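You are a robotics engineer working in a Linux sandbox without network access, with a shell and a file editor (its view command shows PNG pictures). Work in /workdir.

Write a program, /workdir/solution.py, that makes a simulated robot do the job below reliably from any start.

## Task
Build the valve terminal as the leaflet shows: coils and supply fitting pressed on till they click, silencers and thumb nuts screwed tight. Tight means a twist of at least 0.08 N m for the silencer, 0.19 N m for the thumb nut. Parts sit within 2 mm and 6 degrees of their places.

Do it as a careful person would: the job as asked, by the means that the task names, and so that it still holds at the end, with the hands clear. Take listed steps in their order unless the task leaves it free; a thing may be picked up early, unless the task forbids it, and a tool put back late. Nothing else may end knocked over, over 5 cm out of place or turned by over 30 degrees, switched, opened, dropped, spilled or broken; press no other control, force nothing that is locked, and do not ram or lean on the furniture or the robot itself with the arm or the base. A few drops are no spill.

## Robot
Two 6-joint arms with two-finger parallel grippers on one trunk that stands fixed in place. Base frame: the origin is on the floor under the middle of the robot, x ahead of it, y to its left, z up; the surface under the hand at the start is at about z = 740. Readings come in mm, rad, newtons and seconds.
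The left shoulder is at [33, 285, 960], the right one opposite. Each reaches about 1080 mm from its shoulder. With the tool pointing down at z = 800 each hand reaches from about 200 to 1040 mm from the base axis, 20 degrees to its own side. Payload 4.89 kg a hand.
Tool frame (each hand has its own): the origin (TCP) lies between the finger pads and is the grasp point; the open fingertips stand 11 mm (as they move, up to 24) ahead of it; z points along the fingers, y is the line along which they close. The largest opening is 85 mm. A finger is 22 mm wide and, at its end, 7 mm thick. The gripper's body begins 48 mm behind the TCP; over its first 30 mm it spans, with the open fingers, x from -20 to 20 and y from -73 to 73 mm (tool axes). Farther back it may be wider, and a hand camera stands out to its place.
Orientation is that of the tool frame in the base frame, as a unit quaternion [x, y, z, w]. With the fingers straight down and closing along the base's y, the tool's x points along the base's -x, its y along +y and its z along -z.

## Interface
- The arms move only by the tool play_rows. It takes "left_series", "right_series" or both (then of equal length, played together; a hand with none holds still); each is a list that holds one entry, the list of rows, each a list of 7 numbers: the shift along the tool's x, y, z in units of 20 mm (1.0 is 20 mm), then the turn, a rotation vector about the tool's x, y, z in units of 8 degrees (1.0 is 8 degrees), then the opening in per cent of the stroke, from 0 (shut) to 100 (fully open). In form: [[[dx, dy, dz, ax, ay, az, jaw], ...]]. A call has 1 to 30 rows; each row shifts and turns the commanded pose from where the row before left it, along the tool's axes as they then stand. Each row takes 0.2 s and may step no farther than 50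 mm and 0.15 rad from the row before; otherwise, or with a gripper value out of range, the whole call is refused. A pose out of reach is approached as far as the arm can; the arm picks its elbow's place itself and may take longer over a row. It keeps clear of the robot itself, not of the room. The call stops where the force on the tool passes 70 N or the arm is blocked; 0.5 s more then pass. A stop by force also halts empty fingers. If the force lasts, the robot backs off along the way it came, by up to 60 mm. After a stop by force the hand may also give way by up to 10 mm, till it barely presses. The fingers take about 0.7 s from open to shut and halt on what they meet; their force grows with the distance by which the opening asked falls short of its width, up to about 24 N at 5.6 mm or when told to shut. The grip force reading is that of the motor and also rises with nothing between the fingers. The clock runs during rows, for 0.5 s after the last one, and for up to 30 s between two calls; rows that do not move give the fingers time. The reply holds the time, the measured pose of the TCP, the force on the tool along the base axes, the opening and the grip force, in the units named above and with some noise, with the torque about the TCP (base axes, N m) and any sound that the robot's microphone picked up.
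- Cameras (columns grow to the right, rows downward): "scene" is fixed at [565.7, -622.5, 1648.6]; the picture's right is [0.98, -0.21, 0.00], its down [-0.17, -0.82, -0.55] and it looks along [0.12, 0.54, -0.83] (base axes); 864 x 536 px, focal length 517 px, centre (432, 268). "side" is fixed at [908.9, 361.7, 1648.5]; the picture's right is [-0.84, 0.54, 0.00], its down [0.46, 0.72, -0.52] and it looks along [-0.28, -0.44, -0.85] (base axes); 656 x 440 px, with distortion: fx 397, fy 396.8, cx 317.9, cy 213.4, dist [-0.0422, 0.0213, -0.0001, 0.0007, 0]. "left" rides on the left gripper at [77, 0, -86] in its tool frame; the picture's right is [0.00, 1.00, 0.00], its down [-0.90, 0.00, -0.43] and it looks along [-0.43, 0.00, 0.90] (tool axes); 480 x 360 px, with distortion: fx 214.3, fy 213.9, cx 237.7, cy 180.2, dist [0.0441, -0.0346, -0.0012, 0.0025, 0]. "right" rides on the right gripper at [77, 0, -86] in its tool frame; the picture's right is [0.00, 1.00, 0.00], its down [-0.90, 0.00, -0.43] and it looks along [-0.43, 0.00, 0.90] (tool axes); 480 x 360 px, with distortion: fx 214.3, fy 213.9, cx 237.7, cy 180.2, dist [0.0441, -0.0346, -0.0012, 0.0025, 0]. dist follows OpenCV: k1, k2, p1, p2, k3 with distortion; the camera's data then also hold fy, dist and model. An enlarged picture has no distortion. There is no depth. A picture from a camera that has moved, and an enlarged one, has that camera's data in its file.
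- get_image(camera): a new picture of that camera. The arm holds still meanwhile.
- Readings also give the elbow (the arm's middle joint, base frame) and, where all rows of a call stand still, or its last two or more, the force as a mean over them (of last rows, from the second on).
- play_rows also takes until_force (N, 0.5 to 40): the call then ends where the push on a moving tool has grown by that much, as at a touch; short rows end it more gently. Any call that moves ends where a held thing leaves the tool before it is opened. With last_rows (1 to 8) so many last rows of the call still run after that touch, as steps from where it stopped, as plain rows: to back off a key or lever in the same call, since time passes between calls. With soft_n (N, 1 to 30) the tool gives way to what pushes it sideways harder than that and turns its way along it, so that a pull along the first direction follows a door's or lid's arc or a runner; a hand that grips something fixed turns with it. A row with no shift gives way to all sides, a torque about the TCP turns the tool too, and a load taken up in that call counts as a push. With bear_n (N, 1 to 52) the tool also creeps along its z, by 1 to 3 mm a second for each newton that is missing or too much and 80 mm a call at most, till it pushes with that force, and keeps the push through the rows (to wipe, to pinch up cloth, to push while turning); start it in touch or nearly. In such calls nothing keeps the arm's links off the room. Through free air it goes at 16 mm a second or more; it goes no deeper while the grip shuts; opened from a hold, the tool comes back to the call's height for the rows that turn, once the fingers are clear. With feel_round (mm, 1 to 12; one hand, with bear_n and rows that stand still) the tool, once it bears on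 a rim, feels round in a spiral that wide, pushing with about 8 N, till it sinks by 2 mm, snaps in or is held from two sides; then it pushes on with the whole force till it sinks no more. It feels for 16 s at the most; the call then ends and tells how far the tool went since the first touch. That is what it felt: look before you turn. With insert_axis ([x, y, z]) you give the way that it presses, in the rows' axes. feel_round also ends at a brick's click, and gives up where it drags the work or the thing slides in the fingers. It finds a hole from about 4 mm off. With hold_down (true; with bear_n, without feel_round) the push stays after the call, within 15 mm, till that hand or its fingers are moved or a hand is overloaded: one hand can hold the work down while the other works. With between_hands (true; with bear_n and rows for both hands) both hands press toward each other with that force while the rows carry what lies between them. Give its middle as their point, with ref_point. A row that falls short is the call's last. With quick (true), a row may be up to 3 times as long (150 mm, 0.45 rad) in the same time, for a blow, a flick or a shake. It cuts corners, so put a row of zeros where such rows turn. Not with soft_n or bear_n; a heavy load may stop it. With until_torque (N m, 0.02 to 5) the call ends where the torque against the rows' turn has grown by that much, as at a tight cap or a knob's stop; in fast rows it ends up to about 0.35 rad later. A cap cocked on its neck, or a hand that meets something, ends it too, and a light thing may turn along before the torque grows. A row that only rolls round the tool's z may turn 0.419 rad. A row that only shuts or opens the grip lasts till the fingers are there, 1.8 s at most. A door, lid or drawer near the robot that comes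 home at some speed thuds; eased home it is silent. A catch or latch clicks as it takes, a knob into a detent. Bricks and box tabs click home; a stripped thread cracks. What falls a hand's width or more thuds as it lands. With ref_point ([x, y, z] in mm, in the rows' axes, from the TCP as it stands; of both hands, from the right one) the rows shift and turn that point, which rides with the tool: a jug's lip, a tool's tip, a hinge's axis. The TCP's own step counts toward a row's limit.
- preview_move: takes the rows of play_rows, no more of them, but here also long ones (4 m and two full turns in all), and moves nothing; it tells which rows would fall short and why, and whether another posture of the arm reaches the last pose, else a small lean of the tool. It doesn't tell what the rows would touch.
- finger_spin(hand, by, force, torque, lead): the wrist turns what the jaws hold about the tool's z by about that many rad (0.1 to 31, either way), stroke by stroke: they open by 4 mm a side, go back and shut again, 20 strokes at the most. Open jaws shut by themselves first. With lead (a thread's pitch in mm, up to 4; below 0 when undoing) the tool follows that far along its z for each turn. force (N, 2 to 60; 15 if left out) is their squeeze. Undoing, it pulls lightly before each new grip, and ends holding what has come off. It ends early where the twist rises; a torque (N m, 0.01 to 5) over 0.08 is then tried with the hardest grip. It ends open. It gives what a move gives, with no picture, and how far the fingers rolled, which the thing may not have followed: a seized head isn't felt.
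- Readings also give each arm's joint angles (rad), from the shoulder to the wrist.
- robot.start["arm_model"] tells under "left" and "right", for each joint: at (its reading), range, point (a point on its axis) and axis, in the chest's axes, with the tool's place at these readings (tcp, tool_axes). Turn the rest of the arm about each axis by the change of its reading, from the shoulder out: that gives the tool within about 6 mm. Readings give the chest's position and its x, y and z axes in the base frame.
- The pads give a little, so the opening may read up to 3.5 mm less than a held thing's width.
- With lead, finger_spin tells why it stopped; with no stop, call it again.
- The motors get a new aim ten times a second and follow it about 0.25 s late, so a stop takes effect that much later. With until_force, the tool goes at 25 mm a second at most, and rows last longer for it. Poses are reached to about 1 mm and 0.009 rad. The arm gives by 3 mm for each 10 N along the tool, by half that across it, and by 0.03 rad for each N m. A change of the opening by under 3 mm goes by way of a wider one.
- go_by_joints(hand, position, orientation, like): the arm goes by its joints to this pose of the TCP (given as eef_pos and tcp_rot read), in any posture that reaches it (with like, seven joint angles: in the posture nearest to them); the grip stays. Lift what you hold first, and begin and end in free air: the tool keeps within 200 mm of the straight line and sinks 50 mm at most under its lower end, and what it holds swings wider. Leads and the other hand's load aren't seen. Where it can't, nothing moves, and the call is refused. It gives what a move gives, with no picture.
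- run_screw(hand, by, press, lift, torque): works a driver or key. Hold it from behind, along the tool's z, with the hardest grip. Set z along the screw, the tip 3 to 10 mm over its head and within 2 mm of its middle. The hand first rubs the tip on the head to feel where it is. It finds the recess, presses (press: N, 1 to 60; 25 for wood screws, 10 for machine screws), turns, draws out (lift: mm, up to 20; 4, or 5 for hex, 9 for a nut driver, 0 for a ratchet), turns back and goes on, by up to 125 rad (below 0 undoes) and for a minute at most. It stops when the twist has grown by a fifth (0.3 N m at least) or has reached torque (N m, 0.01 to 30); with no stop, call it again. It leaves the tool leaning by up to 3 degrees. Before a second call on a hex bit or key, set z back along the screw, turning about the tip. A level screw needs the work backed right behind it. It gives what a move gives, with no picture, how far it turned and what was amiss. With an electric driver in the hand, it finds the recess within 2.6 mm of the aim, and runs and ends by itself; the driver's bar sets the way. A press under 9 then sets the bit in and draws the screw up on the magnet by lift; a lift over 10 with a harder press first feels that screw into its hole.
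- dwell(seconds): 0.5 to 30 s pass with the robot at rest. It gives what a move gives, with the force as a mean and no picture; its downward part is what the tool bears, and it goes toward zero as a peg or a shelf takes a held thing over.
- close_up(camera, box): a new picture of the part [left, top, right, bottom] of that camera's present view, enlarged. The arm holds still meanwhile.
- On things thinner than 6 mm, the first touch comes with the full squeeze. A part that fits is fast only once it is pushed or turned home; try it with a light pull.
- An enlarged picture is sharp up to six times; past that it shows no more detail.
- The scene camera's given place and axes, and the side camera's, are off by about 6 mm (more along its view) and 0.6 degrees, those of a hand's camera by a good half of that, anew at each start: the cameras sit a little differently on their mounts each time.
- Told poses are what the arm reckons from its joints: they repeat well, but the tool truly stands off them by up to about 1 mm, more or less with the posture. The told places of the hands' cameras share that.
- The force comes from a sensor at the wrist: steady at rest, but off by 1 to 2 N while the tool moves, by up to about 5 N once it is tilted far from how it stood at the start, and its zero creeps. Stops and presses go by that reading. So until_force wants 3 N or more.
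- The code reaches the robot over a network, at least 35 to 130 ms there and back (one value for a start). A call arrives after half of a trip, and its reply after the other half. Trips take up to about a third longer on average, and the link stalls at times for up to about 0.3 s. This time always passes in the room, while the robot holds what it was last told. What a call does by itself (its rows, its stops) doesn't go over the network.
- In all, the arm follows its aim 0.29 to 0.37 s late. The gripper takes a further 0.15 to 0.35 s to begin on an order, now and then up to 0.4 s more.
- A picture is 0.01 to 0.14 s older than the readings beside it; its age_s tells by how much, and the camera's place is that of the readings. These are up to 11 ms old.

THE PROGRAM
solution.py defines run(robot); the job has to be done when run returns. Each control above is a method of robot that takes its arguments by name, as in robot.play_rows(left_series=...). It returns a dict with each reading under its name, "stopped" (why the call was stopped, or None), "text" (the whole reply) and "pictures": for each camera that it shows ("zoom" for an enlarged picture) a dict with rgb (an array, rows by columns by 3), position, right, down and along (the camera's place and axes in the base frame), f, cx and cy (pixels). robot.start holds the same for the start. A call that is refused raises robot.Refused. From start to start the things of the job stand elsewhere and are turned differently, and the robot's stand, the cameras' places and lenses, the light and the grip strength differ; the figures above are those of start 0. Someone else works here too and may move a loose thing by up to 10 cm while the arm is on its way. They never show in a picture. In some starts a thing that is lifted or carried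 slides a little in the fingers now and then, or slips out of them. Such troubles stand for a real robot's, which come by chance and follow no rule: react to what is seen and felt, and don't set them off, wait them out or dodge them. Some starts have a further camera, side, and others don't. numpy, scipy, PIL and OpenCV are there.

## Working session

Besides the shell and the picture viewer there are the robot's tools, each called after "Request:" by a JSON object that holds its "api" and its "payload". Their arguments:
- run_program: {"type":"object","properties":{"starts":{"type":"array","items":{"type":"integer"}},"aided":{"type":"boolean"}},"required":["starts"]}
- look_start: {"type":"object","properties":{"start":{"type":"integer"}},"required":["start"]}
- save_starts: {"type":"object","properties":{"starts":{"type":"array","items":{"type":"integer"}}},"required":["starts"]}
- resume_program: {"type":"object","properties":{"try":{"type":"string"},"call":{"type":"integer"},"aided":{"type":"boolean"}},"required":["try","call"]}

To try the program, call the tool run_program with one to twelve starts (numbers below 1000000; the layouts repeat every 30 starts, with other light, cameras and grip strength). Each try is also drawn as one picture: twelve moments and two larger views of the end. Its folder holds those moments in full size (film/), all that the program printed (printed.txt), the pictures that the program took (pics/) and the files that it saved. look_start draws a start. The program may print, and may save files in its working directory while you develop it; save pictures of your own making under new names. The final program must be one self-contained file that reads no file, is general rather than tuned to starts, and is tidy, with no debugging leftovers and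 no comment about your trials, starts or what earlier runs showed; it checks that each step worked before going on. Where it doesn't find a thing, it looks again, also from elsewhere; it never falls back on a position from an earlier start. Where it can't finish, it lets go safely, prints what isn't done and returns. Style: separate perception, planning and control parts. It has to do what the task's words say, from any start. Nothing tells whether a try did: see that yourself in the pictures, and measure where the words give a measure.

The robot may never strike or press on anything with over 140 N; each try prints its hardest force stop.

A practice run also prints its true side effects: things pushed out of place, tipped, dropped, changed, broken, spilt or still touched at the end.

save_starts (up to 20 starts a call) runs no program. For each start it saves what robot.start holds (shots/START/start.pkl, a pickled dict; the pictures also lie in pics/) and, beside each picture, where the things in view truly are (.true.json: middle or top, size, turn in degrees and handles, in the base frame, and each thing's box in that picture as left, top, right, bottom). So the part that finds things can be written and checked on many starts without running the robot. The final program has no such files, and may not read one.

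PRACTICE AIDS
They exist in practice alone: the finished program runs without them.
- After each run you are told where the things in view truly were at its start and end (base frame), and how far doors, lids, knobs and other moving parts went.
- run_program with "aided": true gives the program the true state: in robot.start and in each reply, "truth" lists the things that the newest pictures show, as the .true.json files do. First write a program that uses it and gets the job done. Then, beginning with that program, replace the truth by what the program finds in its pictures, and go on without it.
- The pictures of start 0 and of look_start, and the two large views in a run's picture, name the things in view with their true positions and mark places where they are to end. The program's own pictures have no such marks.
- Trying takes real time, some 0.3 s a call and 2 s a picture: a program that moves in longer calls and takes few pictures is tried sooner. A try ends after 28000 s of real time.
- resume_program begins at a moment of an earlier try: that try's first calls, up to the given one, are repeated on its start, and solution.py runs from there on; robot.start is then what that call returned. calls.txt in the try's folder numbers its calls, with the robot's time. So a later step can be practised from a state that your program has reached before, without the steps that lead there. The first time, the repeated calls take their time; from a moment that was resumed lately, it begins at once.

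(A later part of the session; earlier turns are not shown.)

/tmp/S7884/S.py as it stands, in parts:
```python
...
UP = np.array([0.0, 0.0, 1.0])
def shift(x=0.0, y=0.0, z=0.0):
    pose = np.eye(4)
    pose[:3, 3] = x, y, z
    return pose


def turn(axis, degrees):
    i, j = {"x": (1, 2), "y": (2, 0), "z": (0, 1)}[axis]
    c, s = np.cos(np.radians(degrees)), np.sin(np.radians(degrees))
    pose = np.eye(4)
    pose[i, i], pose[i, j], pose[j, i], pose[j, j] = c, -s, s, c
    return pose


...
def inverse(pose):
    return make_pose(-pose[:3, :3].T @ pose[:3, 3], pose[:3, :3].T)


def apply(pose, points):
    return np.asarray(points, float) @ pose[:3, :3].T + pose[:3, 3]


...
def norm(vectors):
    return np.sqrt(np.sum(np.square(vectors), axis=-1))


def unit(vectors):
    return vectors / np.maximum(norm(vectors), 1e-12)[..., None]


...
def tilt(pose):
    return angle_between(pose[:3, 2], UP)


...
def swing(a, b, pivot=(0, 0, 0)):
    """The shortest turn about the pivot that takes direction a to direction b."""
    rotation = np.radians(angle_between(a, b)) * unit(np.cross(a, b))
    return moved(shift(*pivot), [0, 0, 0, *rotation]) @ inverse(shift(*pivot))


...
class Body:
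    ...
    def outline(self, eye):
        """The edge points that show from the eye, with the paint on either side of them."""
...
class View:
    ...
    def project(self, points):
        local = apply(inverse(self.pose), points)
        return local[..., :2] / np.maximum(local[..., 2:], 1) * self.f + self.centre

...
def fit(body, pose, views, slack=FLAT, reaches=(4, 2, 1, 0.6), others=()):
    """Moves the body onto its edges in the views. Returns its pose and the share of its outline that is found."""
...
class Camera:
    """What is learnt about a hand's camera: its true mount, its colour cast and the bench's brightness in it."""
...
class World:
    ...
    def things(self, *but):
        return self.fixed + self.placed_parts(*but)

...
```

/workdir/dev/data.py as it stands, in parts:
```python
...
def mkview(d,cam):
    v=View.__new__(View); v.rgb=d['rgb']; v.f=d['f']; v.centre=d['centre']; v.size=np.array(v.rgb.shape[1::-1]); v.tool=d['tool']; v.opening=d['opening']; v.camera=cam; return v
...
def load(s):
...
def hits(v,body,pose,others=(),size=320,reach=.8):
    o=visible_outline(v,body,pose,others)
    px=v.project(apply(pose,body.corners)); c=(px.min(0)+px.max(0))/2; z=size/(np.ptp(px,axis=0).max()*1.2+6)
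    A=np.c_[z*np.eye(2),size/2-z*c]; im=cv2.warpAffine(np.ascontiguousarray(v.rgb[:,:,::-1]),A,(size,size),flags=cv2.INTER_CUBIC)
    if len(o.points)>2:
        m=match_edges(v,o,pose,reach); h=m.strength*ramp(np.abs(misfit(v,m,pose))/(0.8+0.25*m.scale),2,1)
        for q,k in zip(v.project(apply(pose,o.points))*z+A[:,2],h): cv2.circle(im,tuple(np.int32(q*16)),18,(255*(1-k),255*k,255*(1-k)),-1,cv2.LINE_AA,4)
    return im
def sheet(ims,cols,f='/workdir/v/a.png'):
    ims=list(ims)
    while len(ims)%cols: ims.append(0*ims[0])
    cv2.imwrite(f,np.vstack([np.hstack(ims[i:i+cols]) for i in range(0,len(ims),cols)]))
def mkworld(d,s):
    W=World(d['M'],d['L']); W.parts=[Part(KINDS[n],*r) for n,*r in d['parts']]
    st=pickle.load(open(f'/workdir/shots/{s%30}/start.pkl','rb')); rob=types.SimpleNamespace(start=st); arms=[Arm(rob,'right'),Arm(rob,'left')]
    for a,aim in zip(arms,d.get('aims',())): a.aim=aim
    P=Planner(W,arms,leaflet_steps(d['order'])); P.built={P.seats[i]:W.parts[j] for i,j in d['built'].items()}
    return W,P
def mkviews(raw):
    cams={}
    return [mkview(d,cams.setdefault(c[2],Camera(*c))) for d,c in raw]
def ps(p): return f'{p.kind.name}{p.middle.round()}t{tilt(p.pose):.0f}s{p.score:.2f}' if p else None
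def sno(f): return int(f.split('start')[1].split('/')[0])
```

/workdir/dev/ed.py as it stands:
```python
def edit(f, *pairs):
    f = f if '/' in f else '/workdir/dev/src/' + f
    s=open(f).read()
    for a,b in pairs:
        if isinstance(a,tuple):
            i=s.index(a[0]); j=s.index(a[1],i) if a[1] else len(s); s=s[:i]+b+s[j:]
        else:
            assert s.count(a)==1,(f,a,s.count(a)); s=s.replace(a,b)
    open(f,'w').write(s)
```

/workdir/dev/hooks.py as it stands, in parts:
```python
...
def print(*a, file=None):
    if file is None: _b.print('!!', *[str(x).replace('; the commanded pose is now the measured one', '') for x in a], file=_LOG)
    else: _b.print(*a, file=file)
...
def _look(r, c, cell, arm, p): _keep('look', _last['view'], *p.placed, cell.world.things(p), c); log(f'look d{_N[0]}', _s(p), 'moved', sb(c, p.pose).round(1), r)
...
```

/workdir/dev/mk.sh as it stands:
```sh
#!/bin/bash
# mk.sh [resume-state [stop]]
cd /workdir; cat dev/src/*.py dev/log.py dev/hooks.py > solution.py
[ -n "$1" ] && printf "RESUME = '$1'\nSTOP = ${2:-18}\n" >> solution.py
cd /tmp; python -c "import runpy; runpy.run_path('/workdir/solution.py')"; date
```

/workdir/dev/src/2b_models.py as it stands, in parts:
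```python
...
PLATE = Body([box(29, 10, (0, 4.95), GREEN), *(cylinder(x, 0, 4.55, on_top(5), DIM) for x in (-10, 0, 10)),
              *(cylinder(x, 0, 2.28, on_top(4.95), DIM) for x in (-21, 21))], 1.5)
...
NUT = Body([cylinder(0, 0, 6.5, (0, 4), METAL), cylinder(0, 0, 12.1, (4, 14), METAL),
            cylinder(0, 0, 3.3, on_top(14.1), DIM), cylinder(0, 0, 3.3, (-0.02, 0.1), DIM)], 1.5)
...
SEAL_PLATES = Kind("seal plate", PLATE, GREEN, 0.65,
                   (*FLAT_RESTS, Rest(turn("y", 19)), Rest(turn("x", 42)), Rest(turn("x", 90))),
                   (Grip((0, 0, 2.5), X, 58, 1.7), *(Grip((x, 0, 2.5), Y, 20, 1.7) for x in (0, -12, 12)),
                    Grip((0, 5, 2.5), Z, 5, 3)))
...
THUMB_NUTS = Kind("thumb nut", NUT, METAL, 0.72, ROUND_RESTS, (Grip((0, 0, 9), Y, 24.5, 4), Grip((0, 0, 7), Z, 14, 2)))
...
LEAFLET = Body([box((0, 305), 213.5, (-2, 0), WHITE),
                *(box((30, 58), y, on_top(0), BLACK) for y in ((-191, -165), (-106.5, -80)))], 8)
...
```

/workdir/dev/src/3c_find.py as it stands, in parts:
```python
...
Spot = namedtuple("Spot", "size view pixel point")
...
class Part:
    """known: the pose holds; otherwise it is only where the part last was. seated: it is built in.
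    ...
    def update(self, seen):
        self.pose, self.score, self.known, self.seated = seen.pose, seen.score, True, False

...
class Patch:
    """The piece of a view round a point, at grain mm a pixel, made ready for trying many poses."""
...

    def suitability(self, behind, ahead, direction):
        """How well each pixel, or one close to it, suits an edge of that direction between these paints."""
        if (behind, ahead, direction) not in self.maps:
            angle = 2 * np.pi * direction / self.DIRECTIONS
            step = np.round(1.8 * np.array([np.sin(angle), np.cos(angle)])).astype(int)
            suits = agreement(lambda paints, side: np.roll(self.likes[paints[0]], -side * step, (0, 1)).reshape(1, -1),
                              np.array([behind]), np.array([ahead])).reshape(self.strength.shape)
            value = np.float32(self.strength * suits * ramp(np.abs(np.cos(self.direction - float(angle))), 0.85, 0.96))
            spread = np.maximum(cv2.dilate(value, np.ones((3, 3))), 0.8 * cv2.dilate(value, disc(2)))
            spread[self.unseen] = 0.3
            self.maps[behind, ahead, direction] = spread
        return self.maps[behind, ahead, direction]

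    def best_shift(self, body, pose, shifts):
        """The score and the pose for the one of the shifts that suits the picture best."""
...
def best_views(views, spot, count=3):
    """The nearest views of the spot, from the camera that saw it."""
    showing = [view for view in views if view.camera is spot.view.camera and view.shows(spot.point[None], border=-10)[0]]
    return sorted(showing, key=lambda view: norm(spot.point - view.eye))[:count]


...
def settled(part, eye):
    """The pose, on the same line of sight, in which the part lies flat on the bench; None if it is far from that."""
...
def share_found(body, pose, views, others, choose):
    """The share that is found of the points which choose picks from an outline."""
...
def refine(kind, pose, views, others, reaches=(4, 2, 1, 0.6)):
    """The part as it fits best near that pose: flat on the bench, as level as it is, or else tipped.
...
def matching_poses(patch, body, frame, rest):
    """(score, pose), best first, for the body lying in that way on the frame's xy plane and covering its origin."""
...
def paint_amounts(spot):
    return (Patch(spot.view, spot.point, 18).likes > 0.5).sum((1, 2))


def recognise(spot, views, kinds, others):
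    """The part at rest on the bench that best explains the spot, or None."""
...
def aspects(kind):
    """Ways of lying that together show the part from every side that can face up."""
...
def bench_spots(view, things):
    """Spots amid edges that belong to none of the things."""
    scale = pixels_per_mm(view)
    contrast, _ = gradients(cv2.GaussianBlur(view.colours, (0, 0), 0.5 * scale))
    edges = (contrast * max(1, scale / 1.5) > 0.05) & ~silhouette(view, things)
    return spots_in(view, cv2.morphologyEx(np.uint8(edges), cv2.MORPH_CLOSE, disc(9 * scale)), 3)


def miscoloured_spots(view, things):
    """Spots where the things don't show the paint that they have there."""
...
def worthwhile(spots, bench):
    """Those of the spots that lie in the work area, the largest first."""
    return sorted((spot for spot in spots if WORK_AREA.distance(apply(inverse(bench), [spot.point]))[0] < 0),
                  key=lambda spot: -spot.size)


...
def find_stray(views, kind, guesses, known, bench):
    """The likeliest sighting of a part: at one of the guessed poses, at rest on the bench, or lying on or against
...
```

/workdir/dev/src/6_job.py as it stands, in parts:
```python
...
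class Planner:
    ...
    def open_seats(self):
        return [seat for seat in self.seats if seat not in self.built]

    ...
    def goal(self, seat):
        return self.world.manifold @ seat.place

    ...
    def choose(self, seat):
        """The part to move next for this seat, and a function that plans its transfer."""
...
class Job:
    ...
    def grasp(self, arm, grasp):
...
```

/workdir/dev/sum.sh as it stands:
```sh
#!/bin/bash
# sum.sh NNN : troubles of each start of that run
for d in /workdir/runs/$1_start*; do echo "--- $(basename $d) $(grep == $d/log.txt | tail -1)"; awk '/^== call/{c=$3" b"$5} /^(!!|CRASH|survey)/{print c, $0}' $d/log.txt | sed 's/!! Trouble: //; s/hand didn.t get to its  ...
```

```bash
cd /workdir/dev; export OMP_NUM_THREADS=1 OPENBLAS_NUM_THREADS=1; cat > g12.py <<'E'
from data import *
def twu(nut, views, others):
    turned = Part(THUMB_NUTS, nut.pose @ shift(0, 0, 9) @ turn("y", 180) @ shift(0, 0, -9))
    flat = settled(turned, views[0].eye)
    turned.pose, turned.score = fit(NUT, turned.pose if flat is None else flat, views, others=others)
    upright, inverted = sorted((nut, turned), key=lambda part: tilt(part.pose))
    hub = share_found(NUT, inverted.pose, views, others, lambda outline: np.abs(norm(outline.points[:, :2]) - 6) < 1)
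    print(f'[t{tilt(nut.pose):.0f} u{upright.score:.2f} i{inverted.score:.2f} h{hub:.2f} = {inverted.score+hub-upright.score:.2f}]',end=' ')
    return inverted if inverted.score + hub > upright.score + 0.13 else upright
S.true_way_up=twu; ims=[]
for n in (3,5,6,7,8,10):
    f=f'/workdir/runs/018_start23/d{n:03d}_look.pkl'
    d,cam,name,pose,prior,st=pickle.load(open(f,'rb'))
    v=mkview(d,Camera(*cam)); W,P=mkworld(st,sno(f)); me=min(W.parts,key=lambda p:norm(p.pose[:3,3]-pose[:3,3]))
    r=refine(THUMB_NUTS,prior,[v],W.things(me),(6,4,2,1,.6)); print(f[14:-9],ps(r))
    a=recognise(Spot(0,v,v.project(me.middle),me.middle),[v],[THUMB_NUTS],W.things(me)); print('  again',ps(a)); ims.append(hits(v,NUT,r.pose,size=220))
sheet(ims,6)
E
timeout 300 python -u g12.py
```

```text
[t180 u0.57 i0.57 h0.31 = 0.31] 018_start23/d003 thumb nut[884.  -7. 747.]t180s0.57
[t0 u0.57 i0.69 h0.39 = 0.51] [t180 u0.55 i0.73 h0.38 = 0.56]   again thumb nut[884.  -6. 747.]t180s0.73
[t13 u0.61 i0.84 h0.36 = 0.59] 018_start23/d005 thumb nut[913.  -6. 747.]t180s0.84
[t0 u0.71 i0.84 h0.37 = 0.50] [t180 u0.70 i0.77 h0.32 = 0.38]   again thumb nut[913.  -6. 747.]t180s0.84
[t180 u0.70 i0.90 h0.55 = 0.75] 018_start23/d006 thumb nut[913.  -6. 747.]t180s0.90
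[t0 u0.66 i0.91 h0.54 = 0.79]   again thumb nut[913.  -6. 747.]t180s0.91
[t180 u0.78 i0.57 h0.25 = 0.04] 018_start23/d007 thumb nut[913.  -7. 747.]t0s0.78
[t0 u0.58 i0.47 h0.25 = 0.14] [t170 u0.62 i0.67 h0.48 = 0.53]   again thumb nut[913.  -5. 748.]t170s0.67
[t0 u0.69 i0.72 h0.49 = 0.53] 018_start23/d008 thumb nut[912.  -5. 747.]t180s0.72
[t0 u0.69 i0.31 h0.59 = 0.21] [t180 u0.69 i0.76 h0.54 = 0.61]   again thumb nut[912.  -5. 747.]t180s0.76
[t180 u0.62 i0.78 h0.43 = 0.60] 018_start23/d010 thumb nut[912. -92. 747.]t180s0.78
[t0 u0.42 i0.78 h0.44 = 0.80] [t180 u0.40 i0.72 h0.45 = 0.77]   again thumb nut[912. -92. 747.]t180s0.78
```

View /workdir/v/a.png

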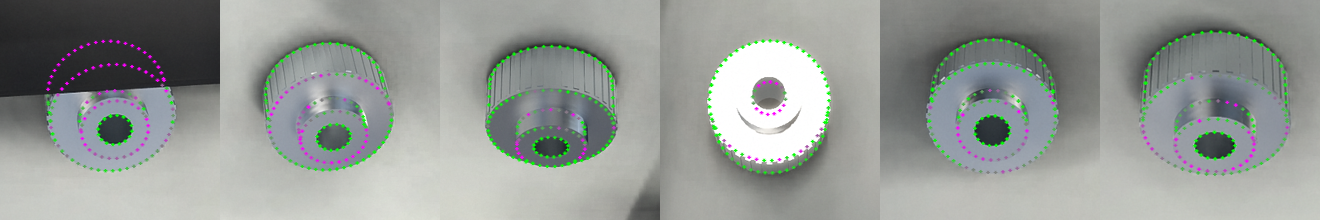

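```bash
cd /workdir; sed -i 's/inverted.score + hub > upright.score + 0.13 else upright/inverted.score + 2 * hub > upright.score + 0.2 else upright/' dev/src/3c_find.py; dev/mk.sh
```

```text
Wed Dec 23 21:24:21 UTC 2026
```

Request:
{"api": "run_program", "payload": {"starts": [10,18,27,6,8,9,11,12], "aided": true}}

```text
start 10: the program ran to its end; ended at 1474 s after 510 calls; force stops 0; side effects: none; picture: runs/019_start10/film.png
truly, at the start (base frame, mm): seal plate middle [548.0, 320.0, 749.0], turned -90.0 degrees; blue valve middle [760.0, 17.0, 760.0], turned -12.0 degrees; seal plate middle [556.0, 248.0, 753.0], turned -88.0 degrees; red valve middle [661.0, 264.0, 760.0], turned -142.0 degrees; seal plate middle [529.0, 181.0, 753.0], turned -90.0 degrees; gold valve middle [625.0, 143.0, 760.0], turned 173.0 degrees; seal plate middle [511.0, 116.0, 742.0], turned -99.0 degrees; blue valve middle [477.0, 305.0, 760.0], turned 177.0 degrees; clamp bar middle [505.0, -64.0, 750.0], turned -99.0 degrees; solenoid coil middle [563.0, -148.0, 754.0], turned 96.0 degrees; solenoid coil middle [829.0, -432.0, 754.0], turned -131.0 degrees; solenoid coil middle [727.0, -229.0, 754.0], turned 34.0 degrees; solenoid coil middle [790.0, -312.0, 754.0], turned 24.0 degrees; silencer middle [727.0, -362.0, 761.0], turned 89.0 degrees; thumb nut middle [638.0, -260.0, 747.0], turned 8.0 degrees; silencer middle [691.0, -334.0, 761.0], turned 82.0 degrees
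truly, at the end (base frame, mm): seal plate middle [672.0, -112.0, 766.0], turned 90.0 degrees; blue valve middle [687.0, 2.0, 789.0], turned -89.0 degrees; seal plate middle [672.0, 2.0, 766.0], turned -90.0 degrees; red valve middle [687.0, -36.0, 789.0], turned -89.0 degrees; seal plate middle [672.0, -74.0, 766.0], turned -90.0 degrees; gold valve middle [687.0, -74.0, 789.0], turned -89.0 degrees; seal plate middle [672.0, -36.0, 766.0], turned -90.0 degrees; blue valve middle [686.0, -112.0, 789.0], turned -89.0 degrees; clamp bar middle [670.0, -55.0, 802.0], turned -90.0 degrees; solenoid coil middle [719.0, 2.0, 797.0], turned -89.0 degrees; solenoid coil middle [719.0, -36.0, 797.0], turned -90.0 degrees; solenoid coil middle [719.0, -73.0, 797.0], turned -89.0 degrees; solenoid coil middle [718.0, -112.0, 797.0], turned -90.0 degrees; silencer middle [700.0, -192.0, 785.0], turned 67.0 degrees; thumb nut middle [670.0, 45.0, 812.0], turned -62.0 degrees; silencer middle [700.0, 82.0, 785.0], turned 47.0 degrees

start 18: the program ran to its end; ended at 1582 s after 529 calls; force stops 0; side effects: none; picture: runs/019_start18/film.png
truly, at the start (base frame, mm): seal plate middle [535.0, 378.0, 742.0], turned -86.0 degrees; blue valve middle [478.0, 83.0, 760.0], turned -156.0 degrees; seal plate middle [554.0, 310.0, 753.0], turned -85.0 degrees; red valve middle [654.0, 207.0, 760.0], turned 116.0 degrees; seal plate middle [526.0, 261.0, 752.0], turned -85.0 degrees; gold valve middle [817.0, 323.0, 760.0], turned 95.0 degrees; seal plate middle [570.0, 113.0, 742.0], turned -114.0 degrees; blue valve middle [656.0, 324.0, 760.0], turned -91.0 degrees; clamp bar middle [572.0, -81.0, 748.0], turned -73.0 degrees; solenoid coil middle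 [611.0, -258.0, 754.0], turned 158.0 degrees; solenoid coil middle [796.0, -309.0, 754.0], turned -84.0 degrees; solenoid coil middle [493.0, -99.0, 754.0], turned 175.0 degrees; solenoid coil middle [680.0, -270.0, 754.0], turned 31.0 degrees; silencer middle [646.0, -175.0, 748.0], turned -91.0 degrees; thumb nut middle [677.0, -328.0, 747.0], turned 35.0 degrees; silencer middle [746.0, -115.0, 761.0], turned -76.0 degrees
truly, at the end (base frame, mm): seal plate middle [672.0, 14.0, 766.0], turned -90.0 degrees; blue valve middle [687.0, -62.0, 789.0], turned -90.0 degrees; seal plate middle [672.0, -24.0, 766.0], turned -90.0 degrees; red valve middle [686.0, 13.0, 789.0], turned -90.0 degrees; seal plate middle [672.0, -62.0, 766.0], turned -90.0 degrees; gold valve middle [687.0, -24.0, 789.0], turned -89.0 degrees; seal plate middle [672.0, 52.0, 766.0], turned -90.0 degrees; blue valve middle [686.0, 52.0, 789.0], turned -90.0 degrees; clamp bar middle [670.0, -5.0, 802.0], turned -90.0 degrees; solenoid coil middle [719.0, -24.0, 797.0], turned -89.0 degrees; solenoid coil middle [718.0, 52.0, 797.0], turned -90.0 degrees; solenoid coil middle [718.0, 13.0, 797.0], turned -90.0 degrees; solenoid coil middle [719.0, -62.0, 797.0], turned -89.0 degrees; silencer middle [700.0, -142.0, 785.0], turned 89.0 degrees; thumb nut middle [670.0, -105.0, 812.0], turned 17.0 degrees; silencer middle [700.0, 132.0, 785.0], turned -141.0 degrees

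start 27: the program ran to its end; ended at 1415 s after 474 calls; force stops 0; side effects: none; picture: runs/019_start27/film.png
truly, at the start (base frame, mm): seal plate middle [751.0, 355.0, 742.0], turned -115.0 degrees; blue valve middle [939.0, 308.0, 760.0], turned -162.0 degrees; seal plate middle [693.0, 289.0, 753.0], turned -83.0 degrees; red valve middle [986.0, 65.0, 760.0], turned 168.0 degrees; seal plate middle [649.0, 241.0, 744.0], turned -102.0 degrees; gold valve middle [996.0, 369.0, 760.0], turned -3.0 degrees; seal plate middle [677.0, 147.0, 742.0], turned -108.0 degrees; blue valve middle [823.0, 241.0, 760.0], turned -37.0 degrees; clamp bar middle [714.0, -18.0, 750.0], turned -72.0 degrees; solenoid coil middle [739.0, -196.0, 754.0], turned -94.0 degrees; solenoid coil middle [824.0, -242.0, 754.0], turned -81.0 degrees; solenoid coil middle [779.0, -312.0, 754.0], turned 114.0 degrees; solenoid coil middle [908.0, 12.0, 754.0], turned -158.0 degrees; silencer middle [781.0, -382.0, 761.0], turned 89.0 degrees; thumb nut middle [720.0, -313.0, 747.0], turned -174.0 degrees; silencer middle [909.0, -121.0, 761.0], turned 11.0 degrees
truly, at the end (base frame, mm): seal plate middle [822.0, -24.0, 766.0], turned -90.0 degrees; blue valve middle [837.0, -63.0, 789.0], turned -91.0 degrees; seal plate middle [822.0, 52.0, 766.0], turned -90.0 degrees; red valve middle [837.0, 14.0, 789.0], turned -91.0 degrees; seal plate middle [822.0, -62.0, 766.0], turned -90.0 degrees; gold valve middle [836.0, -24.0, 789.0], turned -90.0 degrees; seal plate middle [822.0, 14.0, 766.0], turned -90.0 degrees; blue valve middle [836.0, 52.0, 789.0], turned -89.0 degrees; clamp bar middle [819.0, -5.0, 802.0], turned -90.0 degrees; solenoid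 coil middle [869.0, 13.0, 797.0], turned -91.0 degrees; solenoid coil middle [868.0, -24.0, 797.0], turned -90.0 degrees; solenoid coil middle [869.0, -63.0, 797.0], turned -90.0 degrees; solenoid coil middle [868.0, 52.0, 797.0], turned -90.0 degrees; silencer middle [850.0, 132.0, 785.0], turned 100.0 degrees; thumb nut middle [820.0, -105.0, 812.0], turned -175.0 degrees; silencer middle [850.0, -142.0, 785.0], turned 17.0 degrees

start 6: the program ran to its end; ended at 1367 s after 451 calls; force stops 0; side effects: none; picture: runs/019_start6/film.png
truly, at the start (base frame, mm): seal plate middle [545.0, 297.0, 753.0], turned -89.0 degrees; blue valve middle [487.0, 33.0, 760.0], turned -9.0 degrees; seal plate middle [653.0, 157.0, 742.0], turned -87.0 degrees; red valve middle [573.0, 47.0, 760.0], turned 5.0 degrees; seal plate middle [617.0, 196.0, 742.0], turned -94.0 degrees; gold valve middle [779.0, -122.0, 760.0], turned -25.0 degrees; seal plate middle [556.0, 134.0, 753.0], turned -75.0 degrees; blue valve middle [665.0, 257.0, 760.0], turned 111.0 degrees; clamp bar middle [533.0, -55.0, 754.0], turned -90.0 degrees; solenoid coil middle [716.0, -249.0, 754.0], turned 104.0 degrees; solenoid coil middle [600.0, -198.0, 754.0], turned -170.0 degrees; solenoid coil middle [773.0, -18.0, 754.0], turned 25.0 degrees; solenoid coil middle [615.0, -404.0, 754.0], turned -63.0 degrees; silencer middle [508.0, -354.0, 761.0], turned -29.0 degrees; thumb nut middle [480.0, -133.0, 747.0], turned 2.0 degrees; silencer middle [693.0, -376.0, 761.0], turned -88.0 degrees
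truly, at the end (base frame, mm): seal plate middle [672.0, -112.0, 766.0], turned 90.0 degrees; blue valve middle [687.0, 2.0, 789.0], turned -90.0 degrees; seal plate middle [672.0, 2.0, 766.0], turned -90.0 degrees; red valve middle [687.0, -36.0, 789.0], turned -89.0 degrees; seal plate middle [672.0, -36.0, 766.0], turned -90.0 degrees; gold valve middle [686.0, -74.0, 789.0], turned -90.0 degrees; seal plate middle [672.0, -74.0, 766.0], turned -90.0 degrees; blue valve middle [686.0, -112.0, 789.0], turned -90.0 degrees; clamp bar middle [669.0, -55.0, 802.0], turned -90.0 degrees; solenoid coil middle [718.0, -112.0, 797.0], turned -90.0 degrees; solenoid coil middle [718.0, -74.0, 797.0], turned -90.0 degrees; solenoid coil middle [719.0, -35.0, 797.0], turned -90.0 degrees; solenoid coil middle [719.0, 2.0, 797.0], turned -90.0 degrees; silencer middle [700.0, 82.0, 785.0], turned -144.0 degrees; thumb nut middle [670.0, 45.0, 812.0], turned -61.0 degrees; silencer middle [700.0, -192.0, 785.0], turned -12.0 degrees

start 8: the program ran to its end; ended at 1306 s after 449 calls; force stops 0; side effects: none; picture: runs/019_start8/film.png
truly, at the start (base frame, mm): seal plate middle [607.0, 477.0, 742.0], turned -75.0 degrees; blue valve middle [718.0, 308.0, 760.0], turned 117.0 degrees; seal plate middle [601.0, 387.0, 742.0], turned -92.0 degrees; red valve middle [489.0, 513.0, 760.0], turned -41.0 degrees; seal plate middle [544.0, 350.0, 753.0], turned -93.0 degrees; gold valve middle [717.0, 445.0, 760.0], turned 19.0 degrees; seal plate middle [558.0, 231.0, 742.0], turned -121.0 degrees; blue valve middle [790.0, 424.0, 760.0], turned 17.0 degrees; clamp bar middle [562.0, 76.0, 751.0], turned -97.0 degrees; solenoid coil middle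 [801.0, 106.0, 754.0], turned 159.0 degrees; solenoid coil middle [769.0, 25.0, 754.0], turned -177.0 degrees; solenoid coil middle [778.0, -30.0, 754.0], turned 136.0 degrees; solenoid coil middle [596.0, -168.0, 754.0], turned 16.0 degrees; silencer middle [884.0, -132.0, 761.0], turned 146.0 degrees; thumb nut middle [471.0, -92.0, 747.0], turned 35.0 degrees; silencer middle [756.0, -101.0, 761.0], turned -9.0 degrees
truly, at the end (base frame, mm): seal plate middle [672.0, 38.0, 766.0], turned -90.0 degrees; blue valve middle [686.0, 38.0, 789.0], turned -90.0 degrees; seal plate middle [672.0, 76.0, 766.0], turned -90.0 degrees; red valve middle [686.0, 114.0, 789.0], turned -90.0 degrees; seal plate middle [672.0, 114.0, 766.0], turned -90.0 degrees; gold valve middle [686.0, 76.0, 789.0], turned -90.0 degrees; seal plate middle [672.0, 152.0, 766.0], turned -90.0 degrees; blue valve middle [686.0, 152.0, 789.0], turned -90.0 degrees; clamp bar middle [670.0, 94.0, 802.0], turned -90.0 degrees; solenoid coil middle [718.0, 114.0, 797.0], turned -90.0 degrees; solenoid coil middle [718.0, 38.0, 797.0], turned -90.0 degrees; solenoid coil middle [718.0, 151.0, 797.0], turned -90.0 degrees; solenoid coil middle [718.0, 75.0, 797.0], turned -90.0 degrees; silencer middle [700.0, -42.0, 785.0], turned 138.0 degrees; thumb nut middle [670.0, 195.0, 812.0], turned 79.0 degrees; silencer middle [700.0, 232.0, 785.0], turned -6.0 degrees

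start 9: the program ran to its end; ended at 1358 s after 466 calls; force stops 0; side effects: none; picture: runs/019_start9/film.png
truly, at the start (base frame, mm): seal plate middle [719.0, 330.0, 742.0], turned -107.0 degrees; blue valve middle [534.0, 48.0, 760.0], turned 166.0 degrees; seal plate middle [577.0, 289.0, 752.0], turned -90.0 degrees; red valve middle [809.0, 124.0, 760.0], turned 18.0 degrees; seal plate middle [593.0, 244.0, 753.0], turned -91.0 degrees; gold valve middle [727.0, 235.0, 760.0], turned 151.0 degrees; seal plate middle [577.0, 183.0, 752.0], turned -85.0 degrees; blue valve middle [797.0, 274.0, 760.0], turned 4.0 degrees; clamp bar middle [588.0, 11.0, 754.0], turned -90.0 degrees; solenoid coil middle [799.0, -214.0, 754.0], turned 177.0 degrees; solenoid coil middle [739.0, -242.0, 754.0], turned -175.0 degrees; solenoid coil middle [533.0, -251.0, 754.0], turned -156.0 degrees; solenoid coil middle [811.0, -299.0, 754.0], turned -79.0 degrees; silencer middle [687.0, -204.0, 761.0], turned 23.0 degrees; thumb nut middle [632.0, -8.0, 747.0], turned 165.0 degrees; silencer middle [825.0, -122.0, 761.0], turned -66.0 degrees
truly, at the end (base frame, mm): seal plate middle [722.0, 14.0, 766.0], turned 90.0 degrees; blue valve middle [736.0, 52.0, 789.0], turned -89.0 degrees; seal plate middle [722.0, -62.0, 766.0], turned -90.0 degrees; red valve middle [736.0, 14.0, 789.0], turned -90.0 degrees; seal plate middle [722.0, 52.0, 766.0], turned -90.0 degrees; gold valve middle [737.0, -24.0, 789.0], turned -89.0 degrees; seal plate middle [722.0, -24.0, 766.0], turned -90.0 degrees; blue valve middle [736.0, -62.0, 789.0], turned -90.0 degrees; clamp bar middle [720.0, -4.0, 802.0], turned -90.0 degrees; solenoid coil middle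 [768.0, -62.0, 797.0], turned -90.0 degrees; solenoid coil middle [769.0, -23.0, 797.0], turned -89.0 degrees; solenoid coil middle [768.0, 14.0, 797.0], turned -90.0 degrees; solenoid coil middle [768.0, 53.0, 797.0], turned -89.0 degrees; silencer middle [750.0, 132.0, 785.0], turned 47.0 degrees; thumb nut middle [720.0, 95.0, 812.0], turned 128.0 degrees; silencer middle [750.0, -142.0, 785.0], turned -47.0 degrees

start 11: the program ran to its end; ended at 1053 s after 378 calls; force stops 0; side effects: none; picture: runs/019_start11/film.png
truly, at the start (base frame, mm): seal plate middle [637.0, 384.0, 742.0], turned -71.0 degrees; blue valve middle [792.0, 335.0, 760.0], turned -177.0 degrees; seal plate middle [526.0, 424.0, 752.0], turned -89.0 degrees; red valve middle [692.0, 491.0, 760.0], turned 156.0 degrees; seal plate middle [578.0, 247.0, 742.0], turned -62.0 degrees; gold valve middle [582.0, 140.0, 760.0], turned 166.0 degrees; seal plate middle [527.0, 303.0, 752.0], turned -88.0 degrees; blue valve middle [871.0, 409.0, 760.0], turned -8.0 degrees; clamp bar middle [533.0, 95.0, 754.0], turned -90.0 degrees; solenoid coil middle [588.0, 4.0, 754.0], turned 177.0 degrees; solenoid coil middle [676.0, -237.0, 754.0], turned -109.0 degrees; solenoid coil middle [657.0, -130.0, 754.0], turned -124.0 degrees; solenoid coil middle [781.0, -32.0, 754.0], turned -138.0 degrees; silencer middle [588.0, -107.0, 761.0], turned -170.0 degrees; thumb nut middle [578.0, 56.0, 747.0], turned -165.0 degrees; silencer middle [567.0, -266.0, 761.0], turned 17.0 degrees
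truly, at the end (base frame, mm): seal plate middle [672.0, 114.0, 766.0], turned -90.0 degrees; blue valve middle [792.0, 335.0, 760.0], turned -177.0 degrees; seal plate middle [681.0, 97.0, 770.0], turned 92.0 degrees; red valve middle [692.0, 491.0, 760.0], turned 156.0 degrees; seal plate middle [672.0, 152.0, 766.0], turned -90.0 degrees; gold valve middle [582.0, 140.0, 760.0], turned 166.0 degrees; seal plate middle [672.0, 76.0, 766.0], turned 90.0 degrees; blue valve middle [871.0, 409.0, 760.0], turned -8.0 degrees; clamp bar middle [533.0, 95.0, 754.0], turned -90.0 degrees; solenoid coil middle [588.0, 4.0, 754.0], turned 177.0 degrees; solenoid coil middle [676.0, -237.0, 754.0], turned -109.0 degrees; solenoid coil middle [657.0, -130.0, 754.0], turned -124.0 degrees; solenoid coil middle [781.0, -32.0, 754.0], turned -138.0 degrees; silencer middle [700.0, 232.0, 785.0], turned -167.0 degrees; thumb nut middle [578.0, 56.0, 747.0], turned -165.0 degrees; silencer middle [700.0, -42.0, 785.0], turned 37.0 degrees

start 12: the program ran to its end; ended at 1356 s after 445 calls; force stops 0; side effects: none; picture: runs/019_start12/film.png
truly, at the start (base frame, mm): seal plate middle [796.0, 351.0, 742.0], turned -109.0 degrees; blue valve middle [917.0, 95.0, 760.0], turned 174.0 degrees; seal plate middle [703.0, 394.0, 753.0], turned -106.0 degrees; red valve middle [855.0, 416.0, 760.0], turned -71.0 degrees; seal plate middle [805.0, 297.0, 742.0], turned -91.0 degrees; gold valve middle [768.0, 201.0, 760.0], turned -7.0 degrees; seal plate middle [682.0, 211.0, 744.0], turned -71.0 degrees; blue valve middle [971.0, 378.0, 760.0], turned -82.0 degrees; clamp bar middle [661.0, 34.0, 750.0], turned -101.0 degrees; solenoid coil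 middle [862.0, -204.0, 754.0], turned 177.0 degrees; solenoid coil middle [688.0, -108.0, 754.0], turned -78.0 degrees; solenoid coil middle [936.0, -69.0, 754.0], turned -73.0 degrees; solenoid coil middle [741.0, -36.0, 754.0], turned 29.0 degrees; silencer middle [631.0, -180.0, 761.0], turned 86.0 degrees; thumb nut middle [736.0, -255.0, 747.0], turned -58.0 degrees; silencer middle [745.0, -144.0, 761.0], turned 127.0 degrees
truly, at the end (base frame, mm): seal plate middle [822.0, 25.0, 766.0], turned -90.0 degrees; blue valve middle [836.0, -12.0, 789.0], turned -90.0 degrees; seal plate middle [822.0, 101.0, 766.0], turned 90.0 degrees; red valve middle [837.0, 64.0, 789.0], turned -89.0 degrees; seal plate middle [822.0, 64.0, 766.0], turned -90.0 degrees; gold valve middle [836.0, 26.0, 789.0], turned -89.0 degrees; seal plate middle [822.0, -12.0, 766.0], turned -90.0 degrees; blue valve middle [836.0, 102.0, 789.0], turned -90.0 degrees; clamp bar middle [820.0, 44.0, 802.0], turned -90.0 degrees; solenoid coil middle [868.0, -12.0, 797.0], turned -90.0 degrees; solenoid coil middle [868.0, 101.0, 797.0], turned -90.0 degrees; solenoid coil middle [868.0, 26.0, 797.0], turned -89.0 degrees; solenoid coil middle [869.0, 64.0, 797.0], turned -89.0 degrees; silencer middle [850.0, 182.0, 785.0], turned 82.0 degrees; thumb nut middle [820.0, -55.0, 812.0], turned -117.0 degrees; silencer middle [850.0, -92.0, 785.0], turned 145.0 degrees
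```

```bash
cd /workdir; dev/sum.sh 019
```

```text
--- 019_start10 == call 509 built 18 sim 1470s real 1069s cpu 77s
509 b18 !! The valve terminal is built.
--- 019_start11 == call 377 built 6 sim 1048s real 760s cpu 155s
173 b5 the fingers missed the seal plate
216 b6 the left : the held thing left the tool)
301 b6 !! Giving up: a seal plate is nowhere to be seen
377 b6 !! Not done: seal plate, blue valve, red valve, gold valve, blue valve, coil, coil, coil, coil, clamp bar, thumb nut, thumb nut.
--- 019_start12 == call 444 built 18 sim 1351s real 967s cpu 83s
405 b17 the thumb nut isn't where it was
444 b18 !! The valve terminal is built.
--- 019_start18 == call 528 built 18 sim 1577s real 1133s cpu 139s
119 b2 the silencer isn't where it was
528 b18 !! The valve terminal is built.
--- 019_start27 == call 473 built 18 sim 1410s real 1030s cpu 101s
473 b18 !! The valve terminal is built.
--- 019_start6 == call 450 built 18 sim 1363s real 1017s cpu 95s
450 b18 !! The valve terminal is built.
--- 019_start8 == call 448 built 18 sim 1301s real 917s cpu 73s
448 b18 !! The valve terminal is built.
--- 019_start9 == call 465 built 18 sim 1353s real 977s cpu 81s
465 b18 !! The valve terminal is built.
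```

```bash
cd /workdir; grep -E -v '^   #' runs/019_start11/log.txt | sed -n '/call 173/,$p' | cut -c1-170 | head -40; cd dev; cat sv.py
```

```text
== call 173 built 5 sim 498s real 367s cpu 39s
look d26 seal plate[526. 303. 753.]t20s0.91 moved [-0.7  0.4 -0.8 -0.2  0.1 -0.1] True
pick seal plate left final w 58 72.0 lean 20 cost 11 
!! Trouble: the fingers missed the seal plate
review d27 [520. 303.] 2 4s GONE seal plate
== call 189 built 5 sim 528s real 390s cpu 45s
review d28 [526. 303.] 2 1s seal plate[595. 365. 744.]t3s0.92
look d29 seal plate[595. 365. 745.]t3s0.92 moved [-0.  -0.   1.1  0.   0.7  0. ] True
pick seal plate left final w 20 34.0 lean 3 cost 6 
hold d30 [ 0.3 -0.   0.1  0.3  0.3 -0.2] True 0.96
base d31 [-0.1 -0.6  0.4 -0.   0.   0.4] 0.92
in seal plate True [-0.6 -0.   1.6] calls 5
base d32 [-0.1 -0.7  0.3 -0.   0.   0.4] 0.88
confirm d33 seal plate [ 0.4 -0.2  0.  -0.  -0.   0.2] 0.95
== call 216 built 6 sim 576s real 419s cpu 47s
look d34 seal plate[525. 422. 752.]t19s0.90 moved [ 0.3 -0.1  0.4  0.1 -0.5 -0.2] True
pick seal plate left final w 58 72.0 lean 19 cost 10 
!! Trouble: the left hand didn't get to its place (stopped in row 30 (left hand): the held thing left the tool)
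review d35 [660.  67.] 2 1s clamp bar[531.  92. 753.]t3s0.89
stray seal plate[661.  67. 869.]t1s0.08 10s
review d36 [660.  67.] 3 1s
stray seal plate[660.  66. 869.]t1s0.05 13s
review d37 [692.  95.] 2 1s
stray seal plate[661.  69. 869.]t1s0.07 10s
review d38 [542.  95.] 2 1s
stray seal plate[670.  38. 766.]t0s0.02 4s
review d39 [691. -85.] 2 1s
stray seal plate[672.  40. 766.]t0s0.02 1s
review d40 [842.  95.] 2 0s
stray seal plate[660.  67. 869.]t1s0.00 1s
review d41 [541. -85.] 2 1s
stray seal plate[673.  22. 766.]t0s0.01 1s
review d42 [692. 275.] 2 1s
stray seal plate[660.  67. 869.]t1s0.00 1s
review d43 [841. -85.] 2 1s
stray seal plate[660.  67. 869.]t1s0.00 1s
review d44 [542. 275.] 2 1s
stray seal plate[660.  67. 869.]t1s0.00 1s
review d45 [842. 275.] 2 1s
stray seal plate[660.  67. 869.]t1s0.00 1s
from data import *
# sv.py run/dNNN[:x,y[,r]] ... : crops of review views
ims=[]
for a in sys.argv[1:]:
    f,_,q=a.partition(':'); raw,_,st=pickle.load(open(f'/workdir/runs/{f}_views.pkl','rb')); q=[float(x) for x in q.split(',')] if q else None
    for v in mkviews(raw):
        im=np.ascontiguousarray(v.rgb[:,:,::-1])
        if q:
            p=np.array([*q[:2],750]); c=v.project(p)
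            if not v.shows(p[None])[0]: continue
            z=200/((q+[50])[2]*v.f/norm(p-v.eye)); ims.append(cv2.warpAffine(im,np.c_[z*np.eye(2),(200,150)-z*c],(400,300),flags=cv2.INTER_CUBIC))
        else: ims.append(cv2.resize(im,(400,300)))
sheet(ims[:9],3)
```

```bash
cd /workdir/dev; python sv.py 019_start11/d035:685,97,70 019_start11/d036:685,97,70 019_start11/d027:560,330,100; grep -A14 'look d26' ../runs/019_start11/log.txt | cut -c1-150
```

```text
look d26 seal plate[526. 303. 753.]t20s0.91 moved [-0.7  0.4 -0.8 -0.2  0.1 -0.1] True
pick seal plate left final w 58 72.0 lean 20 cost 11 
   #177 506s l 4  [520.5 302.5 818.4] F [ 0.  -0.1  0.1] Tz 0.05 w 72.0 
   #178 508s l 7 {'until_force': 8} [519.8 302.1 794.8] F [ 0.1 -0.2  0.2] Tz 0.05 w 72.0 
   #179 509s l 2  [520.5 303.4 795.1] F [-0.3 -0.1 -0.4] Tz 0.03 w 72.0 
   #180 510s l 2  [519.6 302.1 795. ] F [-0.1 -0.1 -0.4] Tz 0.04 w 72.0 
   #181 511s l 2  [520.2 303.1 794.9] F [-0.1 -0.1 -0.4] Tz 0.03 w 72.0 
   #182 514s l 10 {'until_force': 5} [519.8 302.9 770.1] F [-0.2  0.1 -0.4] Tz 0.02 w 72.0 
   #183 516s l 1  [520.4 302.6 773.9] F [-3.3 -0.3  9.6] Tz -0.02 w 29.2 
   #184 518s l 1  [520.5 302.6 773.8] F [ 0.  -0.1 -0.8] Tz 0.03 w 72.0 
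!! Trouble: the fingers missed the seal plate
   #185 520s l 5 {'until_force': 25} [519.9 303.6 809.8] F [ 0.   0.  -1.2] Tz 0.02 w 72.0 
   #186 523s l 10  [528.6 293.4 926.7] F [-0.3 -0.3  0. ] Tz 0.01 w 85.3 
   #188 528s l 18  [527.8 310.9 925.5] F [ 0.1 -0.5  0.7] Tz 0.02 w 85.3 
review d27 [520. 303.] 2 4s GONE seal plate
```

View /workdir/v/a.png

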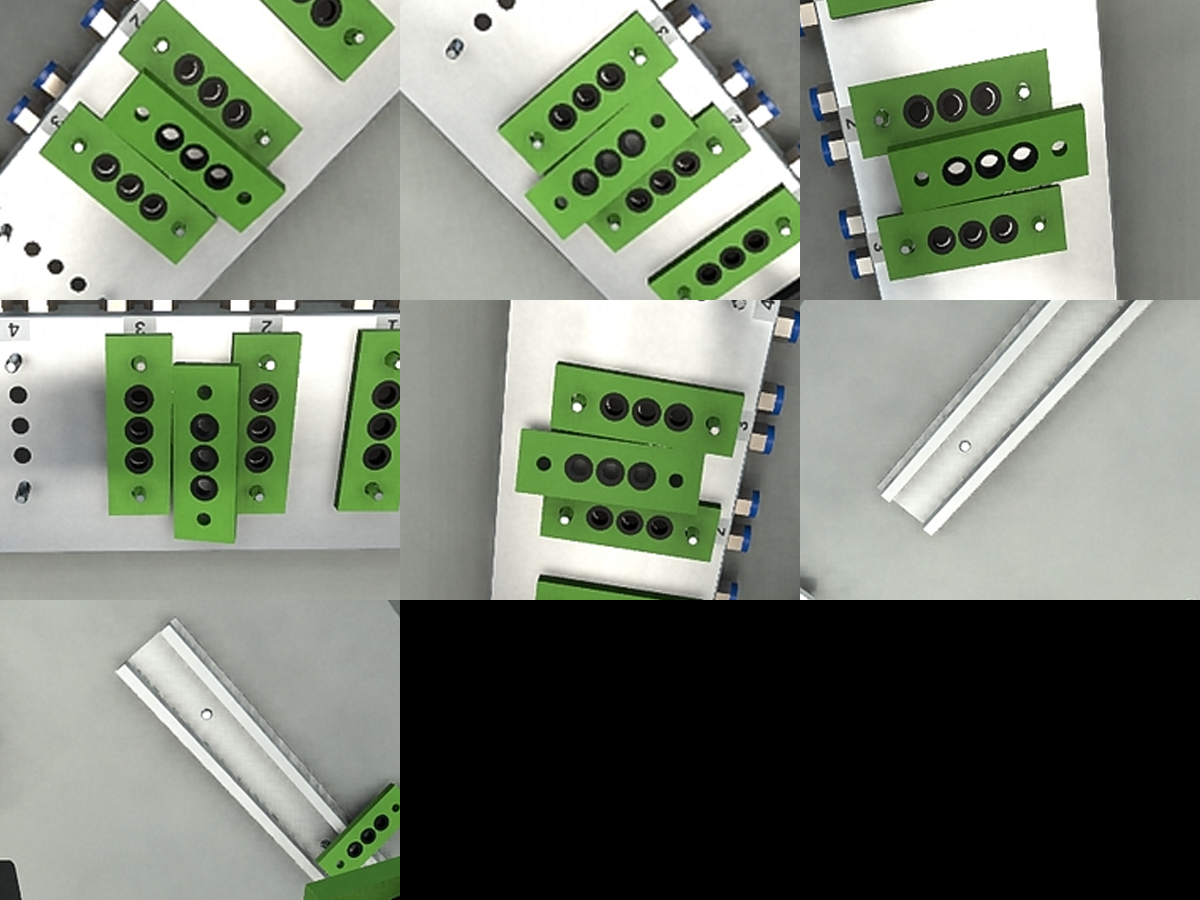

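```bash
cd /workdir/dev; export OMP_NUM_THREADS=1 OPENBLAS_NUM_THREADS=1; cat > g13.py <<'E'
from data import *
raw,_,st=pickle.load(open(f'/workdir/runs/019_start11/d035_views.pkl','rb')); W,P=mkworld(st,11); views=mkviews(raw); known=W.things(); kind=SEAL_PLATES; body=PLATE
print(ps(refine(kind,shift(681,97,767),views,known)), ps(refine(kind,shift(681,97,767)@turn('x',10),views,known)))
plain = [thing for thing in known if thing.body is not LEAFLET]
spots = [spot for view in views for spot in bench_spots(view, known) + miscoloured_spots(view, plain)]
spots = [spot for spot in worthwhile(spots, W.bench) if paint_amounts(spot)[kind.paint] >= 15]
for spot in spots[:5]:
    print('spot',spot.size,spot.point)
    toward=unit(spot.view.eye - spot.point)
    second = [view for view in best_views(views, spot) if view is not spot.view]
    patch, check = (Patch(view, spot.point, 2 * body.radius + 30) for view in (spot.view, second[0]))
    frame, depths = shift(*spot.point) @ swing(UP, toward), np.outer(np.arange(-30, 60, 3), toward)
    matches = sorted((match for rest in aspects(kind) for match in matching_poses(patch, body, frame, rest)[:3]),key=lambda match: -match[0])[:60]
    checked = sorted(((score, *check.best_shift(body, pose, depths)) for score, pose in matches),key=lambda match: -match[0] - match[1])[:8]
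    for a,b,p in checked[:4]: print('   %.2f %.2f'%(a,b),ps(Part(kind,p)))
E
timeout 300 python -u g13.py
```

```text
seal plate[680.  97. 769.]t17s0.71 seal plate[680.  96. 769.]t10s0.75
spot 10.439895629882812 [661.49  95.89 773.33]
   0.90 0.93 seal plate[672. 113. 764.]t17s0.00
   0.88 0.94 seal plate[672. 113. 765.]t11s0.00
   0.87 0.92 seal plate[672. 113. 768.]t25s0.00
   0.87 0.92 seal plate[672.  77. 758.]t8s0.00
spot 10.124022483825684 [682.43  96.   773.33]
   0.91 0.95 seal plate[673.  76. 763.]t3s0.00
   0.92 0.92 seal plate[673.  75. 760.]t15s0.00
   0.94 0.90 seal plate[672.  76. 763.]t17s0.00
   0.89 0.95 seal plate[670. 112. 769.]t16s0.00
spot 8.563460350036621 [698.29  95.99 773.33]
   0.94 0.94 seal plate[672.  75. 761.]t25s0.00
   0.93 0.93 seal plate[672. 113. 764.]t7s0.00
   0.94 0.89 seal plate[670.  75. 767.]t37s0.00
   0.93 0.87 seal plate[672. 112. 770.]t17s0.00
spot 8.370294570922852 [659.32  95.37 773.33]
   0.94 0.93 seal plate[672.  75. 766.]t25s0.00
   0.93 0.90 seal plate[672.  76. 769.]t37s0.00
   0.88 0.91 seal plate[673. 114. 756.]t7s0.00
   0.89 0.87 seal plate[671. 113. 765.]t16s0.00
spot 6.992053985595703 [703.49  98.92 773.33]
   0.92 0.92 seal plate[672.  75. 767.]t19s0.00
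   0.93 0.90 seal plate[672.  75. 767.]t20s0.00
   0.89 0.94 seal plate[671. 114. 764.]t19s0.00
   0.88 0.88 seal plate[671.  74. 770.]t33s0.00
```

```bash
cd /workdir/dev; export OMP_NUM_THREADS=1 OPENBLAS_NUM_THREADS=1; python - <<'E'
from ed import edit
edit('3c_find.py',
('''    def suitability(self, behind''','''    def blind_to(self, things):
        """The patch with the edges of these things wiped out."""
        for body, pose in things:
            points = apply(pose, body.outline(apply(inverse(pose), self.view.eye)).points)
            for pixel in np.round(self.view.project(points) * self.zoom + self.origin).astype(int).tolist():
                cv2.circle(self.strength, pixel, 2, 0, -1)
        return self

    def suitability(self, behind'''),
('''    patch, check = (Patch(view, spot.point, 2 * body.radius + 30) for view in (spot.view, second[0]))
''','''    twins = [thing for thing in others if thing.body is body]
    patch, check = (Patch(view, spot.point, 2 * body.radius + 30).blind_to(twins) for view in (spot.view, second[0]))
'''))
E
cat > tstray.py <<'E'
from data import *
import time
# tstray.py run/dNNN ...: find_stray for the unknown parts of these reviews
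for a in sys.argv[1:]:
    raw,before,st=pickle.load(open(f'/workdir/runs/{a}_views.pkl','rb')); W,P=mkworld(st,sno(a)); views=mkviews(raw)
    for p in W.parts:
        if not p.known:
            t=time.time(); s=find_stray(views,p.kind,[p.pose,P.goal(P.open_seats()[0])],W.things(),W.bench); print(a,ps(s),f'{time.time()-t:.0f}s')
            if s.sure:
                p.update(s); part,plan=P.choose(P.open_seats()[0]); T=plan(); print('  ',ps(part),T.final,T.grasp.width,T.grasp.opening,round(180-tilt(T.grasp.tool)),T.cost)
E
timeout 300 python -u tstray.py 019_start11/d035 019_start11/d036 019_start11/d037; grep -B3 -A6 "isn't where" ../runs/019_start1[28]/log.txt | grep -v '#' | cut -c20-190
```

```text
019_start11/d035 seal plate[680.  96. 769.]t12s0.75 3s
   seal plate[680.  96. 769.]t12s0.75 True 58 68.0 2 11.216811540559442
019_start11/d036 seal plate[680.  97. 769.]t17s0.73 4s
   seal plate[680.  97. 769.]t17s0.73 True 58 68.0 13 21.53592424875206
019_start11/d037 seal plate[680.  96. 770.]t17s0.72 3s
   seal plate[680.  96. 770.]t17s0.72 True 58 68.0 7 13.477262521621162
/log.txt-look d86 thumb nut[ 737. -255.  747.]t16s0.90 moved [0. 0. 0. 0. 0. 0.] False
/log.txt:!! Trouble: the thumb nut isn't where it was
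/log.txt-review d87 [ 737. -255.] 2 1s thumb nut[ 747. -338.  747.]t0s0.87
/log.txt-== call 413 built 17 sim 1129s real 809s cpu 79s

/log.txt-== call 119 built 2 sim 339s real 306s cpu 57s
/log.txt-look d14 silencer[745. -99. 764.]t167s0.57 moved [0. 0. 0. 0. 0. 0.] False
/log.txt:!! Trouble: the silencer isn't where it was
/log.txt-review d15 [745. -99.] 2 0s silencer[ 647. -175.  748.]t90s0.74
/log.txt-== call 126 built 2 sim 369s real 335s cpu 72s
```

```bash
cd /workdir; dev/mk.sh
```

```text
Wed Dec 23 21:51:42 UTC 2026
```

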